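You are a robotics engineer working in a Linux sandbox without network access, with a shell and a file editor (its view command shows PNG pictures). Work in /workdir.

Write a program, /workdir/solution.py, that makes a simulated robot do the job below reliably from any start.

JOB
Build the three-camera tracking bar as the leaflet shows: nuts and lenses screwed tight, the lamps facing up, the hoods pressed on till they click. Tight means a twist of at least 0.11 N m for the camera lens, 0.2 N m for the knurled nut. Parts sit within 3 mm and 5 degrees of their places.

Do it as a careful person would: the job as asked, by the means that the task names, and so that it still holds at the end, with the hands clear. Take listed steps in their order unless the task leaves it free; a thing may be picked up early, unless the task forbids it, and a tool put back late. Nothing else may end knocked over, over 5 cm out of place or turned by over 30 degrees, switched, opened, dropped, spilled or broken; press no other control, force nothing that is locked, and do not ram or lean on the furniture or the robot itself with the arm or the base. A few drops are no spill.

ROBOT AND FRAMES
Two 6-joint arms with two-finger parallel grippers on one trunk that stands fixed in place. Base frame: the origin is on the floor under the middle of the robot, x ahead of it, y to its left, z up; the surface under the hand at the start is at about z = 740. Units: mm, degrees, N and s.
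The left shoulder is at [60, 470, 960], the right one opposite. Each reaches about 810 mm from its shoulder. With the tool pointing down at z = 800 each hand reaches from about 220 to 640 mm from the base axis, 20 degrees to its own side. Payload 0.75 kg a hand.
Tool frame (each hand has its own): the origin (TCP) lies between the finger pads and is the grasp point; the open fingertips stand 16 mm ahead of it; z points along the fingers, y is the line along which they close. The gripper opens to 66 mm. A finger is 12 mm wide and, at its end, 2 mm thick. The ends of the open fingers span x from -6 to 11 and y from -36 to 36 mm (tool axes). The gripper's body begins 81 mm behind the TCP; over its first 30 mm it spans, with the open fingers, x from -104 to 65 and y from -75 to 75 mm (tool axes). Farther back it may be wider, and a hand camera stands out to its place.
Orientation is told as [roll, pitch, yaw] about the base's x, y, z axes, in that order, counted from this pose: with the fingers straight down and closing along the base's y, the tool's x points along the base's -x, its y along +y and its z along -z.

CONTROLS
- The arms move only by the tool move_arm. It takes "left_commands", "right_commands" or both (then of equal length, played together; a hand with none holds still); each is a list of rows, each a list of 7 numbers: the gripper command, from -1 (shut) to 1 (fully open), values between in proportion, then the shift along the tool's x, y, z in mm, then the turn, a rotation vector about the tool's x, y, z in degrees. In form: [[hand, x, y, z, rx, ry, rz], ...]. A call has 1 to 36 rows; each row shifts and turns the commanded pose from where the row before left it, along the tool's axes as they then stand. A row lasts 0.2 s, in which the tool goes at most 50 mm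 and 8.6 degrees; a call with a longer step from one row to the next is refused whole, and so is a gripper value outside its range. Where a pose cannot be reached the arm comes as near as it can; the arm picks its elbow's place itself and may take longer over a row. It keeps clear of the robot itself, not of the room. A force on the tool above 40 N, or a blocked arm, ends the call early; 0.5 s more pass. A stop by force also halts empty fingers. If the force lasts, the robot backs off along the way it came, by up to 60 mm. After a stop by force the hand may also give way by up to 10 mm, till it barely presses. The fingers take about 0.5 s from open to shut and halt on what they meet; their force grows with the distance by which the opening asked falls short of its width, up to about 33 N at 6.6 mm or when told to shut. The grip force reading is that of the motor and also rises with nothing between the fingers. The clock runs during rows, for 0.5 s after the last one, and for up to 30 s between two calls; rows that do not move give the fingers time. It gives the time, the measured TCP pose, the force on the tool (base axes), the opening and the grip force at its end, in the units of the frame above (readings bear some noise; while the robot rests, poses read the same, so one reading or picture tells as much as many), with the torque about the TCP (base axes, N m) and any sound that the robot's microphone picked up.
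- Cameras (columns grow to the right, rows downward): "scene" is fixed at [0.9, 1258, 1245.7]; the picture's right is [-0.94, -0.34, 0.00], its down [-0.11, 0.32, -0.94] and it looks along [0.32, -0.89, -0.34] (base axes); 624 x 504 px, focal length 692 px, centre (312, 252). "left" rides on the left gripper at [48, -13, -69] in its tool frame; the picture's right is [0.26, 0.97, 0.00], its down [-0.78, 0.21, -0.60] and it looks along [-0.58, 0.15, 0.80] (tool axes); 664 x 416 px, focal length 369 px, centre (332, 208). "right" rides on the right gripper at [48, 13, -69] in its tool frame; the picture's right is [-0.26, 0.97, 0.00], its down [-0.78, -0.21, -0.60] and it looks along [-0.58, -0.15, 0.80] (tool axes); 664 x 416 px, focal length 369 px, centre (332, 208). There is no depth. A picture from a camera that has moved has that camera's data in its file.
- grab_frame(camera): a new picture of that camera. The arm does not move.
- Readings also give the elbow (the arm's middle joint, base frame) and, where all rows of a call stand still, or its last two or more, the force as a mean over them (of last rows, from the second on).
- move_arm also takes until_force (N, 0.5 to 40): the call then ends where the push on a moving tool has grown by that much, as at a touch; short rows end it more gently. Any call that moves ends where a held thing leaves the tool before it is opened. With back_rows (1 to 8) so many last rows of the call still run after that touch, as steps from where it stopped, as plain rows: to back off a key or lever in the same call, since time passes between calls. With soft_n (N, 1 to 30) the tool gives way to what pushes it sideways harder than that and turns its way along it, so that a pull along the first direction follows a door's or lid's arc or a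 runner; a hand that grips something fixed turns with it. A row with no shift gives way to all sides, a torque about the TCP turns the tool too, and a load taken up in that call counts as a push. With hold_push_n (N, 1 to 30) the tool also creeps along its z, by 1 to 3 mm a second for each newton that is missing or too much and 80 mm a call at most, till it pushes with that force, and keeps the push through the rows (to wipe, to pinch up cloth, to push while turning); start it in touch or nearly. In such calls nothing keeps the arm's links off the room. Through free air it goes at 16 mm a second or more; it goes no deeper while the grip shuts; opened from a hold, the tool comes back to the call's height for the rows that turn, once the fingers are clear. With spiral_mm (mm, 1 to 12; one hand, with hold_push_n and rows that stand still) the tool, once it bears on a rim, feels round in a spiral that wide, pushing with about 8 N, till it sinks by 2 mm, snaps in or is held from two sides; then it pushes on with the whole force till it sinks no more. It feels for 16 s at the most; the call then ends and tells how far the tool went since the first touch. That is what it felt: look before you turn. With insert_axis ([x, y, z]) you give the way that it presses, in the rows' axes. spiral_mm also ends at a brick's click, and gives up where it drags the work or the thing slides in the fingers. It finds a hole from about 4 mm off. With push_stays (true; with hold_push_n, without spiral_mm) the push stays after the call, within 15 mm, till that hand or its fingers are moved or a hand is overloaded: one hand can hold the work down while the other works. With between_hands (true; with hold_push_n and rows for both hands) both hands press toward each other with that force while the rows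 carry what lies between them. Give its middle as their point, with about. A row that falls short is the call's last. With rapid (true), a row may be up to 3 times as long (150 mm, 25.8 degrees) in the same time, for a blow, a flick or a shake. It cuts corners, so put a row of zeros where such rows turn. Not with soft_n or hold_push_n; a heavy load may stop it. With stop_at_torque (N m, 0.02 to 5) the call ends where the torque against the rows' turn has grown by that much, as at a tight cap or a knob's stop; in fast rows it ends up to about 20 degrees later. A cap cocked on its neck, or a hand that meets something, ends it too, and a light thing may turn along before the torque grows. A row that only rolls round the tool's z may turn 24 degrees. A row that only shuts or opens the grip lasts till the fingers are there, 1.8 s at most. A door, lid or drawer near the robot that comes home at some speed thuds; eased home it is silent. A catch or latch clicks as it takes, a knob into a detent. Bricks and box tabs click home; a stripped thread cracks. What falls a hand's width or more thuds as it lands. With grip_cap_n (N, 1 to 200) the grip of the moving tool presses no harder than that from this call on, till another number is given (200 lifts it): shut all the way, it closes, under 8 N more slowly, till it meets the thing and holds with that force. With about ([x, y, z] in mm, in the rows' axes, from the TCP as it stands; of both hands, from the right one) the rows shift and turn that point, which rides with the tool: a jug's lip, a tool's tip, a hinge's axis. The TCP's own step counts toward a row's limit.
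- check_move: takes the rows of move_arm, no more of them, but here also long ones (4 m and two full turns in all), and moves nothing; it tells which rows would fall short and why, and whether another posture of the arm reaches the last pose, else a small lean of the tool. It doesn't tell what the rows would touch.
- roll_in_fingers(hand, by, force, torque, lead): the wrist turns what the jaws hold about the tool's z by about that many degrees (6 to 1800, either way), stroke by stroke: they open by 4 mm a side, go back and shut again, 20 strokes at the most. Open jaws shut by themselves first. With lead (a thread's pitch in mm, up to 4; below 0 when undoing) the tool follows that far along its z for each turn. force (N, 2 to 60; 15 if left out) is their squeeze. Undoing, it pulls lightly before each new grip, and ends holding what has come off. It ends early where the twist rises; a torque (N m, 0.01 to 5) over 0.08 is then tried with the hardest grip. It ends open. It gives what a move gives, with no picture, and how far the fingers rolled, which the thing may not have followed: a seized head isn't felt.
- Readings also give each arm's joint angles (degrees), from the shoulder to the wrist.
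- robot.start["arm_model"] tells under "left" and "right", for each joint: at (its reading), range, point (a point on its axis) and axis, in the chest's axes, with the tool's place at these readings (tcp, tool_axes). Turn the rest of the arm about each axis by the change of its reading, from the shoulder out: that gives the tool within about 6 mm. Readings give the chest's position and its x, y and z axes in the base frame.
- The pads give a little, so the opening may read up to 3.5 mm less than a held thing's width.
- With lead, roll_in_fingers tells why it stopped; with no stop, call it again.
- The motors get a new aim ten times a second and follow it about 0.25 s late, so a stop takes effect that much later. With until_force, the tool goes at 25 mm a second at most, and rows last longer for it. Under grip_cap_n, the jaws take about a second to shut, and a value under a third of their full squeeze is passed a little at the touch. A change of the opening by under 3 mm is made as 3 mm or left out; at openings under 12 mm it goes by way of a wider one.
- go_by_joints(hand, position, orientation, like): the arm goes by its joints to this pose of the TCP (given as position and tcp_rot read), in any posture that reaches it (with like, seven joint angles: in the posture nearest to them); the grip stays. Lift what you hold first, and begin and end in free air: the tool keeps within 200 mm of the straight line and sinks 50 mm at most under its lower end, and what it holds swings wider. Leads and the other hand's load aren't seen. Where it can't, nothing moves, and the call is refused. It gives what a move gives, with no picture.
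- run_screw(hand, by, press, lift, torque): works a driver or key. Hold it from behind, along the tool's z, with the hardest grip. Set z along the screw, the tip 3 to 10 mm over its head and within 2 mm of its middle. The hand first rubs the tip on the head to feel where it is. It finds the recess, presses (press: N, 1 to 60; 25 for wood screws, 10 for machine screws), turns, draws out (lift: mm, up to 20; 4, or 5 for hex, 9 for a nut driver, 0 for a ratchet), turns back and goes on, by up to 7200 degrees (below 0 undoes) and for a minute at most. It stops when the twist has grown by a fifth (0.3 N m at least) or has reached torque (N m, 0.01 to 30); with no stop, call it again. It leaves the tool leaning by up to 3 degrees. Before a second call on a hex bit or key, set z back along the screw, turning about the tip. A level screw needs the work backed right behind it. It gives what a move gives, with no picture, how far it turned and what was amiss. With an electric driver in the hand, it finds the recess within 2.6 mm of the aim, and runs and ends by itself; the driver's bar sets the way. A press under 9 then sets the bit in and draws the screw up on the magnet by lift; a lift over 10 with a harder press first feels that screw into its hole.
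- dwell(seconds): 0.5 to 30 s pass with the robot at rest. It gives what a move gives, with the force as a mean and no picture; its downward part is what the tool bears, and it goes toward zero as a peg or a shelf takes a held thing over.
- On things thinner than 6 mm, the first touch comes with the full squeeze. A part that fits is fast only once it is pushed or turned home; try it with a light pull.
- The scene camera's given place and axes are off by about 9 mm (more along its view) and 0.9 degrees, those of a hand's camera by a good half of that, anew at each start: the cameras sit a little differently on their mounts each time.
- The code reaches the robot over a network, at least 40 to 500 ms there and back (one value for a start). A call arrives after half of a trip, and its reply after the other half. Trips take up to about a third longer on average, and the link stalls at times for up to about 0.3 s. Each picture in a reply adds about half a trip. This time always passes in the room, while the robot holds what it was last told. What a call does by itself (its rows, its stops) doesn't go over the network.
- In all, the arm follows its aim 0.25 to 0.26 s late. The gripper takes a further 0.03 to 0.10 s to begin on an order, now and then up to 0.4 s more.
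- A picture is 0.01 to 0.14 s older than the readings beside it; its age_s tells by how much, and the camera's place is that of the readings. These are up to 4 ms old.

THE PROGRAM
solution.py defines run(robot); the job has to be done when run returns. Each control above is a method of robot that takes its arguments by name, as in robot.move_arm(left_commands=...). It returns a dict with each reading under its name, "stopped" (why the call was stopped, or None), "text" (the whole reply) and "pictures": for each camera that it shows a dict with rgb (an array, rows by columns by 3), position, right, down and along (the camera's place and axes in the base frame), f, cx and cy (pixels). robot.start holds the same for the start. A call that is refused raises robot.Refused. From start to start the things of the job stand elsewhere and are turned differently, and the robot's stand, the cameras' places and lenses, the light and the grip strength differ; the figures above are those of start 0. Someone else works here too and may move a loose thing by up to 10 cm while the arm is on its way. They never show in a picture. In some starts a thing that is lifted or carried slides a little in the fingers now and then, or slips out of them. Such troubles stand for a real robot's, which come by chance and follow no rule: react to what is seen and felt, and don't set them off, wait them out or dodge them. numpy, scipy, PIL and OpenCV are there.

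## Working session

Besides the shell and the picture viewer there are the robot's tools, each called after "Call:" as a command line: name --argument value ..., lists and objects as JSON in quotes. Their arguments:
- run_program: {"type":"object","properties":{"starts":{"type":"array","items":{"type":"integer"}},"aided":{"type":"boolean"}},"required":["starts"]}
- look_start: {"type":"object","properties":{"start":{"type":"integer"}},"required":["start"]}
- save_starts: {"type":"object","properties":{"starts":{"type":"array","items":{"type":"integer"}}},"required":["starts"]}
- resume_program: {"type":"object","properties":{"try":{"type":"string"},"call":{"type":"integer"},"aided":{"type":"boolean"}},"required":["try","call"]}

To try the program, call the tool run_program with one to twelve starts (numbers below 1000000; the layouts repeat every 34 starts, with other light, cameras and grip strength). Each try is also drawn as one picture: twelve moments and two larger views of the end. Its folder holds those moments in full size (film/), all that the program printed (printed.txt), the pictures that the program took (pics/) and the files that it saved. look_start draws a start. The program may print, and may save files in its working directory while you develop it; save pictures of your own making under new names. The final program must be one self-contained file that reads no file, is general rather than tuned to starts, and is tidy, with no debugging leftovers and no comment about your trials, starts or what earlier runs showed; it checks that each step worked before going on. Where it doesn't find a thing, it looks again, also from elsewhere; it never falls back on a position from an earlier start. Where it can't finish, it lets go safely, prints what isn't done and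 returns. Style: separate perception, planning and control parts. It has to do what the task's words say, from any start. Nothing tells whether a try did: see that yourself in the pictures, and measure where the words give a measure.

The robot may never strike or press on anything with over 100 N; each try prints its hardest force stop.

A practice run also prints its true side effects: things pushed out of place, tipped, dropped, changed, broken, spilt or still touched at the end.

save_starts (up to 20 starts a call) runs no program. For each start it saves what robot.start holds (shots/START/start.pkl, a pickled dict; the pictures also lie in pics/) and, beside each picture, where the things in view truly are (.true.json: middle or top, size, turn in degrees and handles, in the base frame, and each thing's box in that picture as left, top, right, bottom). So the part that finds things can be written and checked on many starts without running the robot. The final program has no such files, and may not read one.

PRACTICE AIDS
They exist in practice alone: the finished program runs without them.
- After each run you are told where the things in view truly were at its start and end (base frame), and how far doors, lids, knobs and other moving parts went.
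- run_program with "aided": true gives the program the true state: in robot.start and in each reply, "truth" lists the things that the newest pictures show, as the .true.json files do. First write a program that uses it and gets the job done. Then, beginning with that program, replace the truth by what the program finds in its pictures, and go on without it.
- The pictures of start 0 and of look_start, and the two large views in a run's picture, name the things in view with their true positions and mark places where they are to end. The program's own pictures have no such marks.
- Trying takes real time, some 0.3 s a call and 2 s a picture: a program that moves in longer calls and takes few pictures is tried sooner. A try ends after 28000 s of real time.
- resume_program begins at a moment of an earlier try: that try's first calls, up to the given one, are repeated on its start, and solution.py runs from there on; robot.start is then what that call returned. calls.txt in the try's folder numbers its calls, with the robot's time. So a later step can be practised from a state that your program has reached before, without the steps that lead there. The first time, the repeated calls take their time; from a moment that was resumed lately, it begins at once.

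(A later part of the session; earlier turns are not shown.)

Call:
run_program --starts '[228,229,230,231,232,233,234,235,236,237,251,260]' --aided true

```text
start 228: the program ran to its end; ended at 2463 s after 1138 calls; force stops 0; side effects: none; picture: runs/046_start228/film.png
truly, at the start (base frame, mm): tracker chassis middle [487.0, 126.0, 770.0], turned -90.0 degrees; tracker cover middle [638.0, 109.0, 758.0], turned -83.0 degrees; tracker camera middle [564.0, 476.0, 758.0], turned 108.0 degrees; lamp ring middle [400.0, -40.0, 745.0], turned 71.0 degrees; tracker camera middle [352.0, 89.0, 758.0], turned -76.0 degrees; lamp ring middle [578.0, -234.0, 745.0], turned -99.0 degrees; tracker camera middle [427.0, 370.0, 758.0], turned -178.0 degrees; lamp ring middle [500.0, -132.0, 745.0], turned -44.0 degrees; camera lens middle [654.0, 474.0, 754.0], turned -158.0 degrees; lens hood middle [547.0, -373.0, 758.0], turned 52.0 degrees; camera lens middle [621.0, 385.0, 754.0], turned 39.0 degrees; lens hood middle [342.0, -407.0, 758.0], turned 147.0 degrees; camera lens middle [377.0, 208.0, 754.0], turned 67.0 degrees; lens hood middle [380.0, -263.0, 758.0], turned -47.0 degrees; knurled nut middle [425.0, -126.0, 748.0], turned 100.0 degrees; knurled nut middle [344.0, 340.0, 748.0], turned -152.0 degrees
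truly, at the end (base frame, mm): tracker chassis middle [430.0, 120.0, 770.0], turned -88.0 degrees; tracker cover middle [430.0, 120.0, 769.0], turned -88.0 degrees; lamp ring middle [430.0, 120.0, 789.0], turned -13.0 degrees; camera lens middle [430.0, 120.0, 798.0], turned 146.0 degrees; lens hood middle [434.0, -40.0, 802.0], turned 36.0 degrees; camera lens middle [426.0, 279.0, 798.0], turned -156.0 degrees; lens hood middle [430.0, 120.0, 802.0], turned -108.0 degrees; camera lens middle [435.0, -41.0, 798.0], turned 95.0 degrees; lens hood middle [425.0, 280.0, 802.0], turned 42.0 degrees; knurled nut middle [428.0, 200.0, 792.0], turned 127.0 degrees; knurled nut middle [433.0, 40.0, 792.0], turned -150.0 degrees
The tracking bar is built.

start 229: the program ran to its end; ended at 2128 s after 1107 calls; force stops 0; side effects: none; picture: runs/046_start229/film.png
truly, at the start (base frame, mm): tracker chassis middle [453.0, 3.0, 770.0], turned -90.0 degrees; tracker cover middle [572.0, -57.0, 758.0], turned 86.0 degrees; tracker camera middle [328.0, 133.0, 758.0], turned 96.0 degrees; lamp ring middle [414.0, -272.0, 745.0], turned 157.0 degrees; tracker camera middle [291.0, -26.0, 758.0], turned 32.0 degrees; lamp ring middle [518.0, -448.0, 745.0], turned 25.0 degrees; tracker camera middle [658.0, 275.0, 758.0], turned 180.0 degrees; lamp ring middle [328.0, -390.0, 745.0], turned -161.0 degrees; camera lens middle [565.0, 354.0, 754.0], turned 29.0 degrees; lens hood middle [489.0, -358.0, 758.0], turned 173.0 degrees; camera lens middle [348.0, 76.0, 754.0], turned 7.0 degrees; lens hood middle [324.0, -103.0, 758.0], turned 55.0 degrees; camera lens middle [413.0, 283.0, 754.0], turned -22.0 degrees; lens hood middle [609.0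, -396.0, 758.0], turned -114.0 degrees; knurled nut middle [294.0, -268.0, 748.0], turned 177.0 degrees; knurled nut middle [359.0, 265.0, 748.0], turned -100.0 degrees
truly, at the end (base frame, mm): tracker chassis middle [435.0, 36.0, 770.0], turned -89.0 degrees; tracker cover middle [435.0, 35.0, 769.0], turned 91.0 degrees; lamp ring middle [439.0, -124.0, 789.0], turned 24.0 degrees; tracker camera middle [435.0, 36.0, 769.0], turned -179.0 degrees; lamp ring middle [435.0, 35.0, 789.0], turned -105.0 degrees; camera lens middle [435.0, 36.0, 798.0], turned 155.0 degrees; lens hood middle [435.0, 35.0, 802.0], turned -158.0 degrees; camera lens middle [439.0, -124.0, 798.0], turned 21.0 degrees; lens hood middle [431.0, 195.0, 802.0], turned 114.0 degrees; lens hood middle [439.0, -125.0, 802.0], turned -115.0 degrees; knurled nut middle [437.0, -44.0, 792.0], turned 97.0 degrees; knurled nut middle [433.0, 116.0, 792.0], turned -115.0 degrees
Trying anew: the lens lies otherwise than planned for.
The tracking bar is built.

start 230: the program ran to its end; ended at 2463 s after 1267 calls; force stops 0; side effects: none; picture: runs/046_start230/film.png
truly, at the start (base frame, mm): tracker chassis middle [512.0, -64.0, 770.0], turned -97.0 degrees; tracker cover middle [642.0, -103.0, 758.0], turned 88.0 degrees; tracker camera middle [727.0, 253.0, 758.0], turned -96.0 degrees; lamp ring middle [666.0, -501.0, 745.0], turned -25.0 degrees; tracker camera middle [636.0, 402.0, 758.0], turned 178.0 degrees; lamp ring middle [386.0, -221.0, 745.0], turned 99.0 degrees; tracker camera middle [571.0, 337.0, 758.0], turned 25.0 degrees; lamp ring middle [453.0, -347.0, 745.0], turned -66.0 degrees; camera lens middle [369.0, 105.0, 754.0], turned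 -45.0 degrees; lens hood middle [423.0, -516.0, 758.0], turned -169.0 degrees; camera lens middle [683.0, 349.0, 754.0], turned 169.0 degrees; lens hood middle [585.0, -401.0, 758.0], turned -17.0 degrees; camera lens middle [389.0, 224.0, 754.0], turned 96.0 degrees; lens hood middle [740.0, -390.0, 758.0], turned -113.0 degrees; knurled nut middle [592.0, 236.0, 748.0], turned 161.0 degrees; knurled nut middle [367.0, -156.0, 748.0], turned 73.0 degrees
truly, at the end (base frame, mm): tracker chassis middle [428.0, -31.0, 770.0], turned -87.0 degrees; tracker cover middle [429.0, -31.0, 769.0], turned 93.0 degrees; lamp ring middle [421.0, 129.0, 789.0], turned 35.0 degrees; camera lens middle [436.0, -191.0, 798.0], turned -160.0 degrees; lens hood middle [437.0, -190.0, 802.0], turned -169.0 degrees; camera lens middle [421.0, 129.0, 798.0], turned 168.0 degrees; lens hood middle [422.0, 129.0, 802.0], turned 57.0 degrees; camera lens middle [429.0, -32.0, 798.0], turned 75.0 degrees; lens hood middle [429.0, -31.0, 802.0], turned -98.0 degrees; knurled nut middle [424.0, 49.0, 792.0], turned 161.0 degrees; knurled nut middle [432.0, -111.0, 792.0], turned -46.0 degrees
Trying anew: the camera is not seen where it should be.
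Trying anew: stopped in row 4 (right hand): the held thing left the tool; the commanded pose is now the measured one.
While getting the right hand clear: the nut has slipped out of the fingers.
Trying anew: the nut lies otherwise than planned for.
Trying anew: stopped in row 7 (right hand): the held thing left the tool; the commanded pose is now the measured one.
While getting the right hand clear: the nut has slipped out of the fingers.
Trying anew: the nut lies otherwise than planned for.
Trying anew: stopped in row 6 (right hand): the held thing left the tool; the commanded pose is now the measured one.
While getting the right hand clear: the nut has slipped out of the fingers.
Trying anew: the lamp ring is not seen where it should be.
The tracking bar is built.

start 231: the program ran to its end; ended at 2513 s after 1166 calls; force stops 0; side effects: none; picture: runs/046_start231/film.png
truly, at the start (base frame, mm): tracker chassis middle [508.0, -30.0, 770.0], turned -92.0 degrees; tracker cover middle [621.0, -64.0, 758.0], turned -89.0 degrees; tracker camera middle [413.0, -77.0, 758.0], turned -3.0 degrees; lamp ring middle [437.0, -309.0, 745.0], turned 75.0 degrees; tracker camera middle [508.0, 324.0, 758.0], turned -172.0 degrees; lamp ring middle [539.0, -321.0, 745.0], turned -135.0 degrees; tracker camera middle [399.0, 377.0, 758.0], turned -103.0 degrees; lamp ring middle [534.0, -422.0, 745.0], turned -180.0 degrees; camera lens middle [362.0, 41.0, 754.0], turned 165.0 degrees; lens hood middle [632.0, -428.0, 758.0], turned -12.0 degrees; camera lens middle [612.0, 198.0, 754.0], turned -34.0 degrees; lens hood middle [387.0, -194.0, 758.0], turned -114.0 degrees; camera lens middle [444.0, 306.0, 754.0], turned -129.0 degrees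; lens hood middle [416.0, -396.0, 758.0], turned -55.0 degrees; knurled nut middle [337.0, -38.0, 748.0], turned -41.0 degrees; knurled nut middle [333.0, 114.0, 748.0], turned 96.0 degrees
truly, at the end (base frame, mm): tracker chassis middle [431.0, -35.0, 770.0], turned -89.0 degrees; tracker cover middle [431.0, -35.0, 769.0], turned -89.0 degrees; lamp ring middle [427.0, 125.0, 789.0], turned 165.0 degrees; tracker camera middle [427.0, 125.0, 769.0], turned -89.0 degrees; lamp ring middle [431.0, -35.0, 789.0], turned 135.0 degrees; camera lens middle [435.0, -195.0, 798.0], turned -131.0 degrees; camera lens middle [427.0, 125.0, 798.0], turned 136.0 degrees; lens hood middle [435.0, -195.0, 802.0], turned -160.0 degrees; lens hood middle [427.0, 125.0, 802.0], turned 51.0 degrees; knurled nut middle [433.0, -115.0, 792.0], turned -134.0 degrees; knurled nut middle [429.0, 45.0, 792.0], turned 124.0 degrees
Trying anew: the open fingers did not get down round the part.
The tracking bar is built.

start 232: the program ran to its end; ended at 2203 s after 1052 calls; force stops 0; side effects: none; picture: runs/046_start232/film.png
truly, at the start (base frame, mm): tracker chassis middle [449.0, -4.0, 770.0], turned -88.0 degrees; tracker cover middle [568.0, 7.0, 758.0], turned -97.0 degrees; tracker camera middle [300.0, -44.0, 758.0], turned -68.0 degrees; lamp ring middle [601.0, -254.0, 745.0], turned -93.0 degrees; tracker camera middle [374.0, -48.0, 758.0], turned 178.0 degrees; lamp ring middle [650.0, -352.0, 745.0], turned -52.0 degrees; tracker camera middle [398.0, 305.0, 758.0], turned 27.0 degrees; lamp ring middle [315.0, -164.0, 745.0], turned -9.0 degrees; camera lens middle [301.0, 296.0, 754.0], turned 67.0 degrees; lens hood middle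 [352.0, -288.0, 758.0], turned 16.0 degrees; camera lens middle [272.0, 190.0, 754.0], turned 19.0 degrees; lens hood middle [510.0, -370.0, 758.0], turned 91.0 degrees; camera lens middle [435.0, 485.0, 754.0], turned -83.0 degrees; lens hood middle [486.0, -269.0, 758.0], turned 110.0 degrees; knurled nut middle [370.0, 107.0, 748.0], turned 13.0 degrees; knurled nut middle [276.0, -282.0, 748.0], turned 151.0 degrees
truly, at the end (base frame, mm): tracker chassis middle [439.0, 41.0, 770.0], turned -90.0 degrees; tracker cover middle [439.0, 41.0, 769.0], turned -90.0 degrees; lamp ring middle [438.0, 40.0, 789.0], turned -60.0 degrees; camera lens middle [438.0, 201.0, 798.0], turned 104.0 degrees; lens hood middle [437.0, 201.0, 802.0], turned 107.0 degrees; camera lens middle [440.0, -119.0, 798.0], turned 34.0 degrees; lens hood middle [440.0, -119.0, 802.0], turned 75.0 degrees; camera lens middle [439.0, 40.0, 798.0], turned 124.0 degrees; lens hood middle [439.0, 41.0, 802.0], turned 125.0 degrees; knurled nut middle [438.0, 121.0, 792.0], turned -2.0 degrees; knurled nut middle [440.0, -39.0, 792.0], turned 70.0 degrees
Trying anew: the open fingers did not get down round the part.
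The tracking bar is built.

start 233: the program ran to its end; ended at 2152 s after 1023 calls; force stops 0; side effects: none; picture: runs/046_start233/film.png
truly, at the start (base frame, mm): tracker chassis middle [424.0, 58.0, 770.0], turned -89.0 degrees; tracker cover middle [567.0, 85.0, 758.0], turned -79.0 degrees; tracker camera middle [325.0, 107.0, 758.0], turned 166.0 degrees; lamp ring middle [303.0, -160.0, 745.0], turned -145.0 degrees; tracker camera middle [691.0, 359.0, 758.0], turned -142.0 degrees; lamp ring middle [287.0, -325.0, 745.0], turned -91.0 degrees; tracker camera middle [303.0, 175.0, 758.0], turned -48.0 degrees; lamp ring middle [534.0, -227.0, 745.0], turned -47.0 degrees; camera lens middle [540.0, 334.0, 754.0], turned 39.0 degrees; lens hood middle [377.0, -323.0, 758.0], turned 130.0 degrees; camera lens middle [468.0, 557.0, 754.0], turned -166.0 degrees; lens hood middle [315.0, -65.0, 758.0], turned -166.0 degrees; camera lens middle [435.0, 318.0, 754.0], turned 37.0 degrees; lens hood middle [699.0, -262.0, 758.0], turned -97.0 degrees; knurled nut middle [351.0, 425.0, 748.0], turned -128.0 degrees; knurled nut middle [312.0, 31.0, 748.0], turned -103.0 degrees
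truly, at the end (base frame, mm): tracker chassis middle [423.0, 56.0, 770.0], turned -89.0 degrees; tracker cover middle [423.0, 56.0, 769.0], turned -89.0 degrees; tracker camera middle [423.0, 56.0, 769.0], turned -89.0 degrees; lamp ring middle [422.0, 55.0, 789.0], turned -138.0 degrees; camera lens middle [423.0, 56.0, 798.0], turned 130.0 degrees; lens hood middle [423.0, 56.0, 802.0], turned 129.0 degrees; camera lens middle [420.0, 216.0, 798.0], turned 150.0 degrees; lens hood middle [420.0, 216.0, 802.0], turned -106.0 degrees; camera lens middle [427.0, -104.0, 798.0], turned 6.0 degrees; lens hood middle [426.0, -104.0, 802.0], turned -126.0 degrees; knurled nut middle [422.0, 136.0, 792.0], turned -145.0 degrees; knurled nut middle [425.0, -24.0, 792.0], turned 164.0 degrees
The tracking bar is built.

start 234: the program ran to its end; ended at 2027 s after 1050 calls; force stops 0; side effects: none; picture: runs/046_start234/film.png
truly, at the start (base frame, mm): tracker chassis middle [459.0, 24.0, 770.0], turned -91.0 degrees; tracker cover middle [590.0, 0.0, 758.0], turned -95.0 degrees; tracker camera middle [333.0, 338.0, 758.0], turned 24.0 degrees; lamp ring middle [357.0, -212.0, 745.0], turned -1.0 degrees; tracker camera middle [350.0, 155.0, 758.0], turned -173.0 degrees; lamp ring middle [661.0, -285.0, 745.0], turned 36.0 degrees; tracker camera middle [550.0, 480.0, 758.0], turned -48.0 degrees; lamp ring middle [397.0, -369.0, 745.0], turned 121.0 degrees; camera lens middle [556.0, 244.0, 754.0], turned -123.0 degrees; lens hood middle [312.0, -18.0, 758.0], turned 89.0 degrees; camera lens middle [349.0, 270.0, 754.0], turned 84.0 degrees; lens hood middle [480.0, -282.0, 758.0], turned 23.0 degrees; camera lens middle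 [492.0, 442.0, 754.0], turned -179.0 degrees; lens hood middle [743.0, -312.0, 758.0], turned 171.0 degrees; knurled nut middle [317.0, 78.0, 748.0], turned -73.0 degrees; knurled nut middle [302.0, 220.0, 748.0], turned -82.0 degrees
truly, at the end (base frame, mm): tracker chassis middle [431.0, 39.0, 770.0], turned -88.0 degrees; tracker cover middle [431.0, 39.0, 769.0], turned -88.0 degrees; tracker camera middle [431.0, 39.0, 769.0], turned -88.0 degrees; lamp ring middle [430.0, 38.0, 789.0], turned 120.0 degrees; camera lens middle [431.0, 39.0, 798.0], turned 134.0 degrees; lens hood middle [426.0, 199.0, 802.0], turned 143.0 degrees; lens hood middle [431.0, 39.0, 802.0], turned 36.0 degrees; lens hood middle [437.0, -121.0, 802.0], turned 134.0 degrees; knurled nut middle [433.0, -41.0, 792.0], turned -91.0 degrees
Trying anew: the lamp ring lies otherwise than planned for.
The tracking bar is built.

start 235: the program ran to its end; ended at 2285 s after 1128 calls; force stops 0; side effects: none; picture: runs/046_start235/film.png
truly, at the start (base frame, mm): tracker chassis middle [478.0, 57.0, 770.0], turned -92.0 degrees; tracker cover middle [605.0, 50.0, 758.0], turned -90.0 degrees; tracker camera middle [392.0, 184.0, 758.0], turned -92.0 degrees; lamp ring middle [490.0, -257.0, 745.0], turned 5.0 degrees; tracker camera middle [674.0, 193.0, 758.0], turned -126.0 degrees; lamp ring middle [560.0, -207.0, 745.0], turned 141.0 degrees; tracker camera middle [756.0, 331.0, 758.0], turned -2.0 degrees; lamp ring middle [656.0, -223.0, 745.0], turned 49.0 degrees; camera lens middle [360.0, 277.0, 754.0], turned -78.0 degrees; lens hood middle [375.0, -87.0, 758.0], turned 167.0 degrees; camera lens middle [627.0, 319.0, 754.0], turned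 -23.0 degrees; lens hood middle [408.0, -295.0, 758.0], turned -139.0 degrees; camera lens middle [468.0, 376.0, 754.0], turned 38.0 degrees; lens hood middle [573.0, -354.0, 758.0], turned 104.0 degrees; knurled nut middle [539.0, 339.0, 748.0], turned 61.0 degrees; knurled nut middle [371.0, -21.0, 748.0], turned -90.0 degrees
truly, at the end (base frame, mm): tracker chassis middle [445.0, 34.0, 770.0], turned -86.0 degrees; tracker cover middle [445.0, 35.0, 769.0], turned -86.0 degrees; lamp ring middle [445.0, 34.0, 789.0], turned 20.0 degrees; camera lens middle [457.0, -125.0, 798.0], turned 72.0 degrees; lens hood middle [445.0, 35.0, 802.0], turned 172.0 degrees; camera lens middle [445.0, 34.0, 798.0], turned -169.0 degrees; lens hood middle [433.0, 195.0, 802.0], turned -49.0 degrees; camera lens middle [433.0, 194.0, 798.0], turned 121.0 degrees; lens hood middle [457.0, -124.0, 802.0], turned 89.0 degrees; knurled nut middle [439.0, 114.0, 792.0], turned 44.0 degrees; knurled nut middle [451.0, -46.0, 792.0], turned 148.0 degrees
Trying anew: the lens is not seen where it should be.
The tracking bar is built.

start 236: the program ran to its end; ended at 1949 s after 1018 calls; force stops 0; side effects: none; picture: runs/046_start236/film.png
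truly, at the start (base frame, mm): tracker chassis middle [469.0, 59.0, 770.0], turned -82.0 degrees; tracker cover middle [607.0, 106.0, 758.0], turned 89.0 degrees; tracker camera middle [488.0, 358.0, 758.0], turned -152.0 degrees; lamp ring middle [470.0, -303.0, 745.0], turned -113.0 degrees; tracker camera middle [342.0, 157.0, 758.0], turned 176.0 degrees; lamp ring middle [285.0, 41.0, 745.0], turned -164.0 degrees; tracker camera middle [317.0, 427.0, 758.0], turned 52.0 degrees; lamp ring middle [362.0, -42.0, 745.0], turned 143.0 degrees; camera lens middle [661.0, 402.0, 754.0], turned -158.0 degrees; lens hood middle [677.0, -189.0, 758.0], turned 21.0 degrees; camera lens middle [414.0, 436.0, 754.0], turned -123.0 degrees; lens hood middle [583.0, -256.0, 758.0], turned -141.0 degrees; camera lens middle [370.0, 331.0, 754.0], turned -85.0 degrees; lens hood middle [359.0, -372.0, 758.0], turned 163.0 degrees; knurled nut middle [373.0, 82.0, 748.0], turned 58.0 degrees; knurled nut middle [287.0, -20.0, 748.0], turned 51.0 degrees
truly, at the end (base frame, mm): tracker chassis middle [434.0, 36.0, 770.0], turned -90.0 degrees; tracker cover middle [433.0, 36.0, 769.0], turned 90.0 degrees; tracker camera middle [434.0, 36.0, 769.0], turned 180.0 degrees; lamp ring middle [433.0, 35.0, 789.0], turned 146.0 degrees; camera lens middle [434.0, 36.0, 798.0], turned -80.0 degrees; lens hood middle [433.0, -124.0, 802.0], turned 0.0 degrees; camera lens middle [435.0, 196.0, 798.0], turned -140.0 degrees; lens hood middle [433.0, 36.0, 802.0], turned -127.0 degrees; lens hood middle [434.0, 196.0, 802.0], turned -93.0 degrees; knurled nut middle [435.0, 116.0, 792.0], turned 39.0 degrees; knurled nut middle [434.0, -44.0, 792.0], turned -28.0 degrees
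Trying anew: stopped in row 17 (left hand): the held thing left the tool; the commanded pose is now the measured one.
While getting the left hand clear: the lens has slipped out of the fingers.
The tracking bar is built.

start 237: the program ran to its end; ended at 2363 s after 1126 calls; force stops 0; side effects: none; picture: runs/046_start237/film.png
truly, at the start (base frame, mm): tracker chassis middle [472.0, -67.0, 770.0], turned -89.0 degrees; tracker cover middle [596.0, 36.0, 758.0], turned -98.0 degrees; tracker camera middle [379.0, 112.0, 758.0], turned -160.0 degrees; lamp ring middle [426.0, -482.0, 745.0], turned -25.0 degrees; tracker camera middle [639.0, 295.0, 758.0], turned 42.0 degrees; lamp ring middle [555.0, -526.0, 745.0], turned -44.0 degrees; tracker camera middle [363.0, 381.0, 758.0], turned -6.0 degrees; lamp ring middle [343.0, -306.0, 745.0], turned 121.0 degrees; camera lens middle [507.0, 370.0, 754.0], turned -101.0 degrees; lens hood middle [527.0, -361.0, 758.0], turned -68.0 degrees; camera lens middle [425.0, 192.0, 754.0], turned 20.0 degrees; lens hood middle [727.0, -286.0, 758.0], turned 74.0 degrees; camera lens middle [363.0, 210.0, 754.0], turned 77.0 degrees; lens hood middle [696.0, -409.0, 758.0], turned 36.0 degrees; knurled nut middle [323.0, -225.0, 748.0], turned -169.0 degrees; knurled nut middle [405.0, -318.0, 748.0], turned -84.0 degrees
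truly, at the end (base frame, mm): tracker chassis middle [443.0, -32.0, 770.0], turned -93.0 degrees; tracker cover middle [443.0, -31.0, 769.0], turned -93.0 degrees; lamp ring middle [451.0, 127.0, 789.0], turned -149.0 degrees; camera lens middle [451.0, 128.0, 798.0], turned -146.0 degrees; lens hood middle [451.0, 129.0, 802.0], turned 34.0 degrees; lens hood middle [443.0, -31.0, 802.0], turned 81.0 degrees; lens hood middle [434.0, -191.0, 802.0], turned 35.0 degrees; knurled nut middle [448.0, 48.0, 792.0], turned 177.0 degrees
Trying anew: stopped in row 10 (right hand): the held thing left the tool; the commanded pose is now the measured one.
While getting the right hand clear: the nut has slipped out of the fingers.
Trying anew: stopped in row 6 (left hand): the held thing left the tool; the commanded pose is now the measured one.
While getting the left hand clear: the lens has slipped out of the fingers.
The tracking bar is built.

start 251: the program ran to its end; ended at 2356 s after 1021 calls; force stops 0; side effects: none; picture: runs/046_start251/film.png
truly, at the start (base frame, mm): tracker chassis middle [445.0, 57.0, 770.0], turned -93.0 degrees; tracker cover middle [591.0, 77.0, 758.0], turned -97.0 degrees; tracker camera middle [311.0, 174.0, 758.0], turned 126.0 degrees; lamp ring middle [550.0, -268.0, 745.0], turned -3.0 degrees; tracker camera middle [542.0, 371.0, 758.0], turned -117.0 degrees; lamp ring middle [445.0, -355.0, 745.0], turned 73.0 degrees; tracker camera middle [431.0, 442.0, 758.0], turned 178.0 degrees; lamp ring middle [347.0, -325.0, 745.0], turned 33.0 degrees; camera lens middle [340.0, 312.0, 754.0], turned -61.0 degrees; lens hood middle [342.0, -63.0, 758.0], turned -17.0 degrees; camera lens middle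 [496.0, 509.0, 754.0], turned 143.0 degrees; lens hood middle [402.0, -242.0, 758.0], turned -96.0 degrees; camera lens middle [538.0, 447.0, 754.0], turned 38.0 degrees; lens hood middle [669.0, -384.0, 758.0], turned -29.0 degrees; knurled nut middle [460.0, 344.0, 748.0], turned -64.0 degrees; knurled nut middle [362.0, -163.0, 748.0], turned 171.0 degrees
truly, at the end (base frame, mm): tracker chassis middle [435.0, 34.0, 770.0], turned -89.0 degrees; tracker cover middle [434.0, 35.0, 769.0], turned -89.0 degrees; tracker camera middle [435.0, 34.0, 769.0], turned -89.0 degrees; lamp ring middle [434.0, 34.0, 789.0], turned 86.0 degrees; camera lens middle [438.0, -126.0, 798.0], turned 105.0 degrees; lens hood middle [431.0, 195.0, 802.0], turned 42.0 degrees; camera lens middle [431.0, 194.0, 798.0], turned 143.0 degrees; lens hood middle [434.0, 35.0, 802.0], turned -81.0 degrees; camera lens middle [435.0, 34.0, 798.0], turned 140.0 degrees; lens hood middle [438.0, -125.0, 802.0], turned -30.0 degrees; knurled nut middle [433.0, 114.0, 792.0], turned -81.0 degrees; knurled nut middle [436.0, -46.0, 792.0], turned 98.0 degrees
Trying anew: the lamp ring lies otherwise than planned for.
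The tracking bar is built.

start 260: the program ran to its end; ended at 2377 s after 1035 calls; force stops 0; side effects: none; picture: runs/046_start260/film.png
truly, at the start (base frame, mm): tracker chassis middle [430.0, -50.0, 770.0], turned -90.0 degrees; tracker cover middle [560.0, -12.0, 758.0], turned -105.0 degrees; tracker camera middle [348.0, 65.0, 758.0], turned -12.0 degrees; lamp ring middle [620.0, -380.0, 745.0], turned -147.0 degrees; tracker camera middle [567.0, 353.0, 758.0], turned -119.0 degrees; lamp ring middle [531.0, -286.0, 745.0], turned -92.0 degrees; tracker camera middle [312.0, 299.0, 758.0], turned -178.0 degrees; lamp ring middle [502.0, -535.0, 745.0], turned -36.0 degrees; camera lens middle [402.0, 402.0, 754.0], turned 96.0 degrees; lens hood middle [309.0, -336.0, 758.0], turned 20.0 degrees; camera lens middle [347.0, 159.0, 754.0], turned -127.0 degrees; lens hood middle [310.0, -147.0, 758.0], turned 110.0 degrees; camera lens middle [388.0, 348.0, 754.0], turned -24.0 degrees; lens hood middle [501.0, -448.0, 758.0], turned -77.0 degrees; knurled nut middle [266.0, 8.0, 748.0], turned 50.0 degrees; knurled nut middle [403.0, -335.0, 748.0], turned -163.0 degrees
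truly, at the end (base frame, mm): tracker chassis middle [427.0, -48.0, 770.0], turned -90.0 degrees; tracker cover middle [427.0, -47.0, 769.0], turned -90.0 degrees; lamp ring middle [427.0, 112.0, 789.0], turned 13.0 degrees; camera lens middle [427.0, 112.0, 798.0], turned 134.0 degrees; lens hood middle [428.0, -207.0, 802.0], turned -11.0 degrees; camera lens middle [428.0, -208.0, 798.0], turned 22.0 degrees; lens hood middle [427.0, 113.0, 802.0], turned -176.0 degrees; camera lens middle [427.0, -48.0, 798.0], turned 40.0 degrees; lens hood middle [427.0, -47.0, 802.0], turned -80.0 degrees; knurled nut middle [427.0, 32.0, 792.0], turned 78.0 degrees; knurled nut middle [428.0, -128.0, 792.0], turned 149.0 degrees
Trying anew: the camera is not seen where it should be.
The tracking bar is built.
```

```bash
cd /workdir; python dev/n2.py 046 2>&1 | tail -3; python dev/r7.py ring 046 2>&1 | tail -12; python dev/r6.py 046 2>&1 | tail -40; ls runs/046_start230
```

```text
046_230 x160 reading 1.3 z46.9 seen 1.4 z48.0 | after 1.2 z46.4 t6.0 true z791 t4
38 37 good: reading [0.9 1.2 1.5 2.5] seen [0.8 0.9 1.1 1.6]
046_229 x0 seen 2.7 z47.6 true 3.6 z804 t3 | held 3.6 z46.5 | click at 21 sunk 3.9
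046_232 x0 seen 1.7 z46.9 true 1.4 z803 t0 | held 0.9 z46.3 | NO at None sunk 0.0
046_232 x0 seen 1.7 z46.9 true 1.4 z803 t0 | held 0.9 z46.3 | click at 15 sunk 1.1
046_229 x-160 seen 1.4 z46.1 true 2.1 z803 t0 | held 1.1 z45.4 | click at 15 sunk 1.2
046_228 x0 seen 1.4 z46.9 true 2.0 z803 t0 | held 1.2 z45.9 | click at 21 sunk 5.4
046_237 x-160 seen 1.3 z46.2 true 1.6 z803 t0 | held 1.0 z46.9 | click at 15 sunk 1.7
046_235 x0 seen 1.3 z46.8 true 1.0 z803 t0 | held 0.7 z47.2 | click at 21 sunk 2.3
046_251 x0 seen 1.3 z46.9 true 1.0 z803 t0 | held 1.3 z46.8 | click at 15 sunk 1.6
046_232 x-160 seen 1.2 z46.7 true 1.2 z803 t0 | held 0.7 z46.0 | click at 15 sunk 1.1
046_233 x-160 seen 1.2 z47.3 true 0.5 z803 t0 | held 0.7 z45.6 | click at 15 sunk 1.9
046_237 x160 seen 1.1 z45.4 true 1.3 z803 t0 | held 0.5 z45.5 | click at 21 sunk 1.8
046_235 x160 seen 1.0 z45.9 true 2.6 z803 t0 | held 1.0 z45.5 | click at 15 sunk 0.7
046_230 x0 seen 0.9 z45.4 true 1.0 z803 t0 | held 0.7 z46.1 | click at 15 sunk 1.2
046_236 x0 seen 0.9 z46.9 true 0.0 z803 t0 | held 0.3 z45.8 | click at 15 sunk 1.5
046_231 x160 seen 0.9 z46.3 true 1.1 z803 t0 | held 0.4 z45.9 | click at 15 sunk 1.1
046_228 x-160 seen 0.9 z46.6 true 0.9 z803 t0 | held 0.7 z45.9 | click at 21 sunk 1.3
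046_236 x160 seen 0.8 z45.9 true 0.4 z803 t0 | held 0.5 z45.8 | click at 15 sunk 1.2
046_228 x160 seen 0.7 z45.3 true 2.3 z803 t0 | held 0.1 z45.6 | click at 15 sunk 1.7
046_234 x-160 seen 0.7 z45.8 true 0.2 z803 t0 | held 0.4 z46.3 | click at 21 sunk 1.9
046_237 x0 seen 0.7 z47.5 true 1.0 z803 t0 | held 1.1 z46.4 | click at 15 sunk 1.4
046_229 x160 seen 0.7 z46.5 true 1.9 z803 t0 | held 1.1 z46.7 | click at 21 sunk 1.7
046_251 x160 seen 0.7 z45.8 true 0.2 z803 t0 | held 0.9 z45.7 | click at 21 sunk 1.6
046_230 x160 seen 0.7 z45.9 true 2.6 z803 t0 | held 0.7 z45.5 | click at 15 sunk 1.0
046_260 x-160 seen 0.7 z45.8 true 1.4 z803 t0 | held 0.4 z46.2 | click at 21 sunk 1.9
046_231 x0 seen 0.6 z46.7 true 0.0 z803 t0 | held 0.9 z46.2 | NO at None sunk 0.0
046_231 x0 seen 0.6 z46.7 true 0.0 z803 t0 | held 0.9 z46.2 | click at 15 sunk 1.4
38 seen pct [0.7 1.2 1.5]
Counter({'15': 27, '21': 9})
sunk when clicked [1.1 1.4 1.9 5.4]
sunk before the clicking press [0.  0.1 0.5 2.1]
calls.txt
d0025.jpg
d0028.jpg
d0031.jpg
d0034.jpg
d0040.jpg
d0046.jpg
d0049.jpg
d0062.jpg
d0065.jpg
d0075.jpg
d0078.jpg
d0083.jpg
d0089.jpg
d0092.jpg
d0094.jpg
d0100.jpg
d0102.jpg
d0109.jpg
d0113.jpg
d0116.jpg
d0121.jpg
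d0124.jpg
d0130.jpg
d0135.jpg
d0143.jpg
d0146.jpg
d0151.jpg
d0157.jpg
d0162.jpg
d0171.jpg
d0175.jpg
d0177.jpg
d0183.jpg
d0189.jpg
d0191.jpg
d0197.jpg
d0203.jpg
d0209.jpg
d0213.jpg
d0216.jpg
d0227.jpg
d0229.jpg
d0234.jpg
d0236.jpg
d0242.jpg
d0250.jpg
d0254.jpg
d0257.jpg
d0266.jpg
d0271.jpg
d0277.jpg
d0280.jpg
d0283.jpg
d0290.jpg
d0294.jpg
d0296.jpg
d0399.jpg
d0402.jpg
d0412.jpg
d0414.jpg
d0416.jpg
d0426.jpg
d0428.jpg
d0430.jpg
d0437.jpg
d0443.jpg
d0445.jpg
d0451.jpg
d0457.jpg
d0459.jpg
d0467.jpg
d0469.jpg
d0475.jpg
d0478.jpg
d0485.jpg
d0489.jpg
d0491.jpg
d0588.jpg
d0591.jpg
d0603.jpg
d0605.jpg
d0613.jpg
d0619.jpg
d0622.jpg
d0630.jpg
d0636.jpg
d0638.jpg
d0645.jpg
d0647.jpg
d0653.jpg
d0657.jpg
d0659.jpg
d0731.jpg
d0734.jpg
d0741.jpg
d0747.jpg
d0749.jpg
d0757.jpg
d0763.jpg
d0765.jpg
d0773.jpg
d0779.jpg
d0781.jpg
d0786.jpg
d0789.jpg
d0795.jpg
d0799.jpg
d0801.jpg
d0875.jpg
d0878.jpg
d0884.jpg
d0890.jpg
d0893.jpg
d0900.jpg
d0904.jpg
d0906.jpg
d0982.jpg
d0985.jpg
d0991.jpg
d0997.jpg
d1000.jpg
d1006.jpg
d1011.jpg
d1021.jpg
d1025.jpg
d1027.jpg
d1034.jpg
d1039.jpg
d1050.jpg
d1054.jpg
d1057.jpg
d1064.jpg
d1067.jpg
d1077.jpg
d1081.jpg
d1083.jpg
d1088.jpg
d1094.jpg
d1105.jpg
d1109.jpg
d1111.jpg
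d1113.jpg
d1121.jpg
d1127.jpg
d1130.jpg
d1135.jpg
d1138.jpg
d1145.jpg
d1149.jpg
d1151.jpg
d1162.jpg
d1165.jpg
d1171.jpg
d1177.jpg
d1179.jpg
d1188.jpg
d1192.jpg
d1194.jpg
d1208.jpg
d1210.jpg
d1216.jpg
d1222.jpg
d1224.jpg
d1229.jpg
d1233.jpg
d1237.jpg
d1246.jpg
d1250.jpg
d1252.jpg
d1266.jpg
film
film.png
joints.txt
looks
out.txt
pics
printed.txt
solution.py
state
```

```bash
cd /workdir && grep -n "slipped\|left the tool\|lies otherwise\|not seen" runs/046_start230/out.txt | head -20; wc -l runs/046_start230/out.txt; cat dev/hooks.py | head -150
```

```text
62:  SETBACK <run_path>.Setback: the camera is not seen where it should be
278:      !! 410 [] stopped in row 4 (right hand): the held thing left the tool; the commanded pose is now the measured 
279:  SETBACK <run_path>.Setback: stopped in row 4 (right hand): the held thing left the tool; the commanded pose is now the measured one
286:  SETBACK <run_path>.Setback: the nut lies otherwise than planned for
293:      !! 424 [] stopped in row 7 (right hand): the held thing left the tool; the commanded pose is now the measured 
294:  SETBACK <run_path>.Setback: stopped in row 7 (right hand): the held thing left the tool; the commanded pose is now the measured one
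301:  SETBACK <run_path>.Setback: the nut lies otherwise than planned for
326:      !! 465 [] stopped in row 6 (right hand): the held thing left the tool; the commanded pose is now the measured 
327:  SETBACK <run_path>.Setback: stopped in row 6 (right hand): the held thing left the tool; the commanded pose is now the measured one
676:  SETBACK <run_path>.Setback: the lamp ring is not seen where it should be
801 runs/046_start230/out.txt
# ---- development hooks (not part of the final program) ----
import pickle as _pk, time as _time, traceback as _tb, os as _os
np.set_printoptions(precision=1,suppress=True,linewidth=220)
class _D: f=None;n=0;t=0;truth=[];pic=0;job=None;reply=None;t0=_time.time()
def say(*a):
    _D.f=_D.f or open('out.txt','w');print(*a,file=_D.f,flush=True)
class _Robot:
    def __init__(s,r): s.r=r;s.start=r.start;s.Refused=r.Refused
    def __getattr__(s,n):
        def f(**k):
            _D.n+=1;r=getattr(s.r,n)(**k);_D.t=r.get('t',_D.t)
            if n=='grab_frame': _D.truth=r.get('truth') or [];_os.makedirs('looks',exist_ok=True);_pk.dump((r['pictures'][k['camera']],_D.truth),open(f'looks/s{_D.n}.pkl','wb'))
            else: _D.reply=r
            h=[l for l in r['text'].split('\n') if l.startswith('heard')]
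            h+=[l[:200] for l in r['text'].split('\n') if 'out of reach' in l]
            if h or r.get('stopped'): say('      !!',_D.n,h,(r.get('stopped') or '')[:100])
            return r
        return f
def _tr(thing):
    k=thing.kind.name.split()[-1];c=[t for t in _D.truth if t['name'].split()[-1]==k]
    if not c or thing.pose is None: return None
    return min(c,key=lambda t:np.linalg.norm(np.array(t['centre'][:2])-thing.middle[:2]))
def _desc(thing):
    if thing.pose is None: return thing.kind.name+' lost'
    t=_tr(thing);s=f"{thing.kind.name.split()[-1]}{'' if thing.fresh else '(stale)'} s{getattr(thing,'support',0):.2f} {thing.middle} y{heading(thing.pose[:3,2 if thing.lying else 0]):.1f} t{thing.tilt:.1f}"
    return s+(f" |T {t['centre']} y{t['yaw']} t{t['tilt']}" if t else '')
def _snap(pic,tag,things):
    _D.pic+=1;im=(255*(pic.colour[...,::-1]*.72).clip(0,1)**.7).astype('uint8').copy();back=inverse(pic.pose)
    for th in things:
        if th.pose is None: continue
        e=Edges(pic,th.shape,back@th.pose,[(s,back@p) for s,p in _D.job.world.in_front(pic,th)])
        for p in e.pixels: cv2.circle(im,tuple(np.round(p*16).astype(int)),8,(0,255,255) if th.fresh else (255,0,255),-1,cv2.LINE_AA,4)
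    cv2.putText(im,f'{_D.n} {tag}',(4,16),0,.55,(255,0,0),2);cv2.imwrite(f'd{_D.n:04d}.jpg',im)
def _wrap(cls,name,before=None,after=None):
    old=getattr(cls,name)
    def new(s,*a,**k):
        if before: before(s,*a,**k)
        r=old(s,*a,**k)
        if after: after(s,r,*a,**k)
        return r
    setattr(cls,name,new)
_notice=World.notice
def _n(w,pic,held=None):
    before=list(w.things);_notice(w,pic,held);_D.last=pic
    for t in before:
        if t not in w.things: say('    - gone',_desc(t))
    for t in w.things:
        if t not in before: say('    + new',_desc(t))
World.notice=_n
_sight=sight
def sight(picture,shape,guess,*a,**k):
    f=_sight(picture,shape,guess,*a,**k);_D.fits.append((f.pose,f.support));return f
_D.fits=[]
_look=Skills.look
def _l(s,arm,*needed):
    _D.fits=[];_D.last=None;_os.makedirs('looks',exist_ok=True);v,s.planner.views=s.planner.views,[]
    with open(f'looks/{_D.n+1}.pkl','wb') as f: _P(f).dump((_D.job,arm,needed))
    s.planner.views=v
    try: _look(s,arm,*needed)
    finally:
        if _D.last is not None:
            for t in s.world.things:
                t.support=next((v for p,v in _D.fits if p is t.pose),0)
            H=s.holder;shown=list(dict.fromkeys([*needed,*([arm.load] if arm.load else [])]))
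            say(f'    look {_D.n} {arm.side[0]}',' ; '.join(map(_desc,shown)))
            b=s.world.bar
            for t in shown:
                if t is not b and b in shown and b.pose is not None:
                    r=inverse(b.pose)@t.pose;T,B=_tr(t),_tr(b);x=''
                    if T and B:
                        d=np.array(T['centre'])-B['centre'];x=f"T {b.pose[:3,:3].T[:2,:2]@d[:2]} {T['foot_top_z'][0]-740}"
                    say('         rel',r[:3,3],f'tilt {angle_between(r[:3,2],Z):.1f} yaw {wrap(heading(r[:3,0]),t.kind.period or 1e-3):.2f}',x,*(['held',H.held[:3,3],f'open {H.opening}'] if H and t is H.load else []))
            _snap(_D.last,_tb.extract_stack()[-2].name,s.world.things)
Skills.look=_l
def _force(a): return np.array(_D.reply[a.side+'_ft_force'])
_wrap(Skills,'make',lambda s,m:say(f'  MOVE {m.grasp.arm.side} {m.grasp.thing.kind.name} {m.grasp.thing.middle} lean {m.grasp.lean} twist {m.grasp.twist} yaw {heading(m.grasp.planned[:3,1])-90:.0f} ->',('slot',m.slot.x) if m.slot else 'drag' if m.drags else 'down',m.grasp.thing.at(m.tool@m.grasp.held).middle,f'yaw {heading(m.tool[:3,1])-90:.0f}'))
_wrap(Skills,'take',after=lambda s,r,g:say('    taken open',g.arm.opening,'off',step_of(inverse(g.tool())@g.arm.pose)[:3],'F',_force(g.arm)))
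_wrap(Skills,'fasten',lambda s,p,slot:say('  FASTEN',p.kind.name,slot.x))
def _h(a):
    b=_D.job.world.bar
    return (inverse(b.pose)@a.pose@(a.held if a.load else np.eye(4)))[:3,3] if b.pose is not None else ''
_wrap(Arm,'press',lambda a,f:setattr(_D,'h',_h(a)),lambda a,r,f:say(f'      press {f}',_D.h,'->',_h(a),'F',_force(a)))
_wrap(Arm,'wiggle',after=lambda a,r,g,f,rad,l:say(f'      wiggle {rad} ->',_h(a),'F',_force(a)))
def _sk(a,*x): _D.tr=[_h(a)]
_wrap(Arm,'sink',_sk,lambda a,r,g,st,f:(say(f'      sink {r}',*_D.tr,'F',_force(a)),setattr(_D,'tr',None)))
_D.tr=None
_wrap(Arm,'ease_to',after=lambda a,*x:_D.tr is not None and _D.tr.append(_h(a)))
_J=open('joints.txt','w')
def _send(a,r,steps,aim,**k):
    st=[f.name for f in _tb.extract_stack() if f.name not in('new','_send','send','play','follow','run','_run','build','<module>','_l')][-3:]
    _J.write(f"{_D.n} {a.side[0]} {'.'.join(st):32s} n{len(steps)} q {np.array2string(np.degrees(a.joints),precision=2)} lead {np.array2string(np.degrees(aim-a.joints),precision=2)} p {a.pose[:3,3]} F {_force(a)} o {a.opening}\n");_J.flush()
_wrap(Arm,'send',after=_send)
_wrap(Arm,'settle',lambda a,*x,**k:setattr(_D,'n0',_D.n),lambda a,r,g,*x,**k:say(f'      settle {_D.n-_D.n0} calls',a.pose[:3,3]-g[:3,3]))
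def _r(a,r,angle,*x,**k):
    if angle>0: say(f'      stroke {a.roll:.0f} stop {r} twist {a.twist:.2f}',_h(a),'F',_force(a),a.opening)
    elif angle>-STROKE: _D.tw.append((round(float(a.twist),2),a.opening))
_D.tw=[]
_wrap(Arm,'roll_to',after=_r)
_wrap(Skills,'tighten',lambda *a:setattr(_D,'tw',[]),lambda s,r,a,slot,fr:say(f'      tighten {r:.2f} idle',np.array2string(fr,precision=2),'net',[round(x[0]-y,2) for x,y in zip(_D.tw,fr.tolist())],[x[1] for x in _D.tw],_h(a)))
_wrap(Arm,'close',lambda a,*x:setattr(_D,'h',_h(a)),lambda a,r,*x:x and say('      close',_D.h,'->',_h(a),a.opening))
_SHARED={k.name:k for k in (CHASSIS,COVER,*SMALL_KINDS)};_SHARED.update({k.name+'.s':k.shape for k in list(_SHARED.values())})
class _P(_pk.Pickler):
    def persistent_id(s,o):
        if isinstance(o,_Robot): return 'robot'
        if isinstance(o,type) and globals().get(o.__name__) is o and o.__module__==Job.__module__: return 'class '+o.__name__
        return next((k for k,v in _SHARED.items() if v is o),None) if isinstance(o,(Kind,Shape)) else None
def _adv(job,slots):
    say(f'== call {_D.n} t {_D.t:.0f} real {_time.time()-_D.t0:.0f} step {slots[0].kind.name} x{len(slots)} missing',[k.name for k in job.world.missing()])
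    _os.makedirs('state',exist_ok=True)
    with open(f'state/{_D.n}.pkl','wb') as f: _P(f).dump(job)
    if _D.n>GUARD[2] or _time.time()-_D.t0>GUARD[3] or _os.path.exists('/workdir/STOP') or slots[0].kind.name==GUARD[4]: raise _Abort
_wrap(Job,'advance',_adv)
class _Abort(BaseException): pass
_D.sb=0;_D.row=0
def _rec(j):
    say('  SETBACK',_tb.format_exc().strip().split('\n')[-1][:200]);_D.sb+=1;_D.row+=1
    if _D.sb>=GUARD[0] or _D.row>=GUARD[1]: raise _Abort
_wrap(Job,'recover',_rec)
_wrap(Job,'record',lambda *a:setattr(_D,'row',0))
def _cal(j,r):
    for a in j.rig.arms: say('cal',a.side,len(a.calibration.finger_fits),[(f.count,round(f.support,2),p) for _,f,p in a.calibration.sightings],np.degrees(a.calibration.offsets),a.calibration.values[6:9])
_wrap(Job,'calibrate',after=_cal)
_run=run
def run(robot):
    robot=_Robot(robot)
    try:
        if RESUME:
            class U(_pk.Unpickler):
                def persistent_load(s,k): return robot if k=='robot' else globals()[k[6:]] if k.startswith('class ') else _SHARED[k]
            job=U(open(f'/workdir/runs/{RESUME[0]}/state/{RESUME[1]}.pkl','rb')).load();_D.job=job;_D.n=int(RESUME[1])
            for a,b in zip(sum(job.steps,[]),sum(leaflet(),[])): a.__dict__.update({**b.__dict__,'turned':a.turned})
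            Job.__init__=lambda s,r:setattr(s,'__dict__',job.__dict__);Job.calibrate=lambda s:None
        else: _wrap(Job,'__init__',after=lambda j,r,x:setattr(_D,'job',j))
        _run(robot)
    except _Abort: say('ABORT');print('dev abort')
    except BaseException:
        say(_tb.format_exc());raise
    finally: say(f'END calls {_D.n} t {_D.t:.0f} real {_time.time()-_D.t0:.0f}')
```

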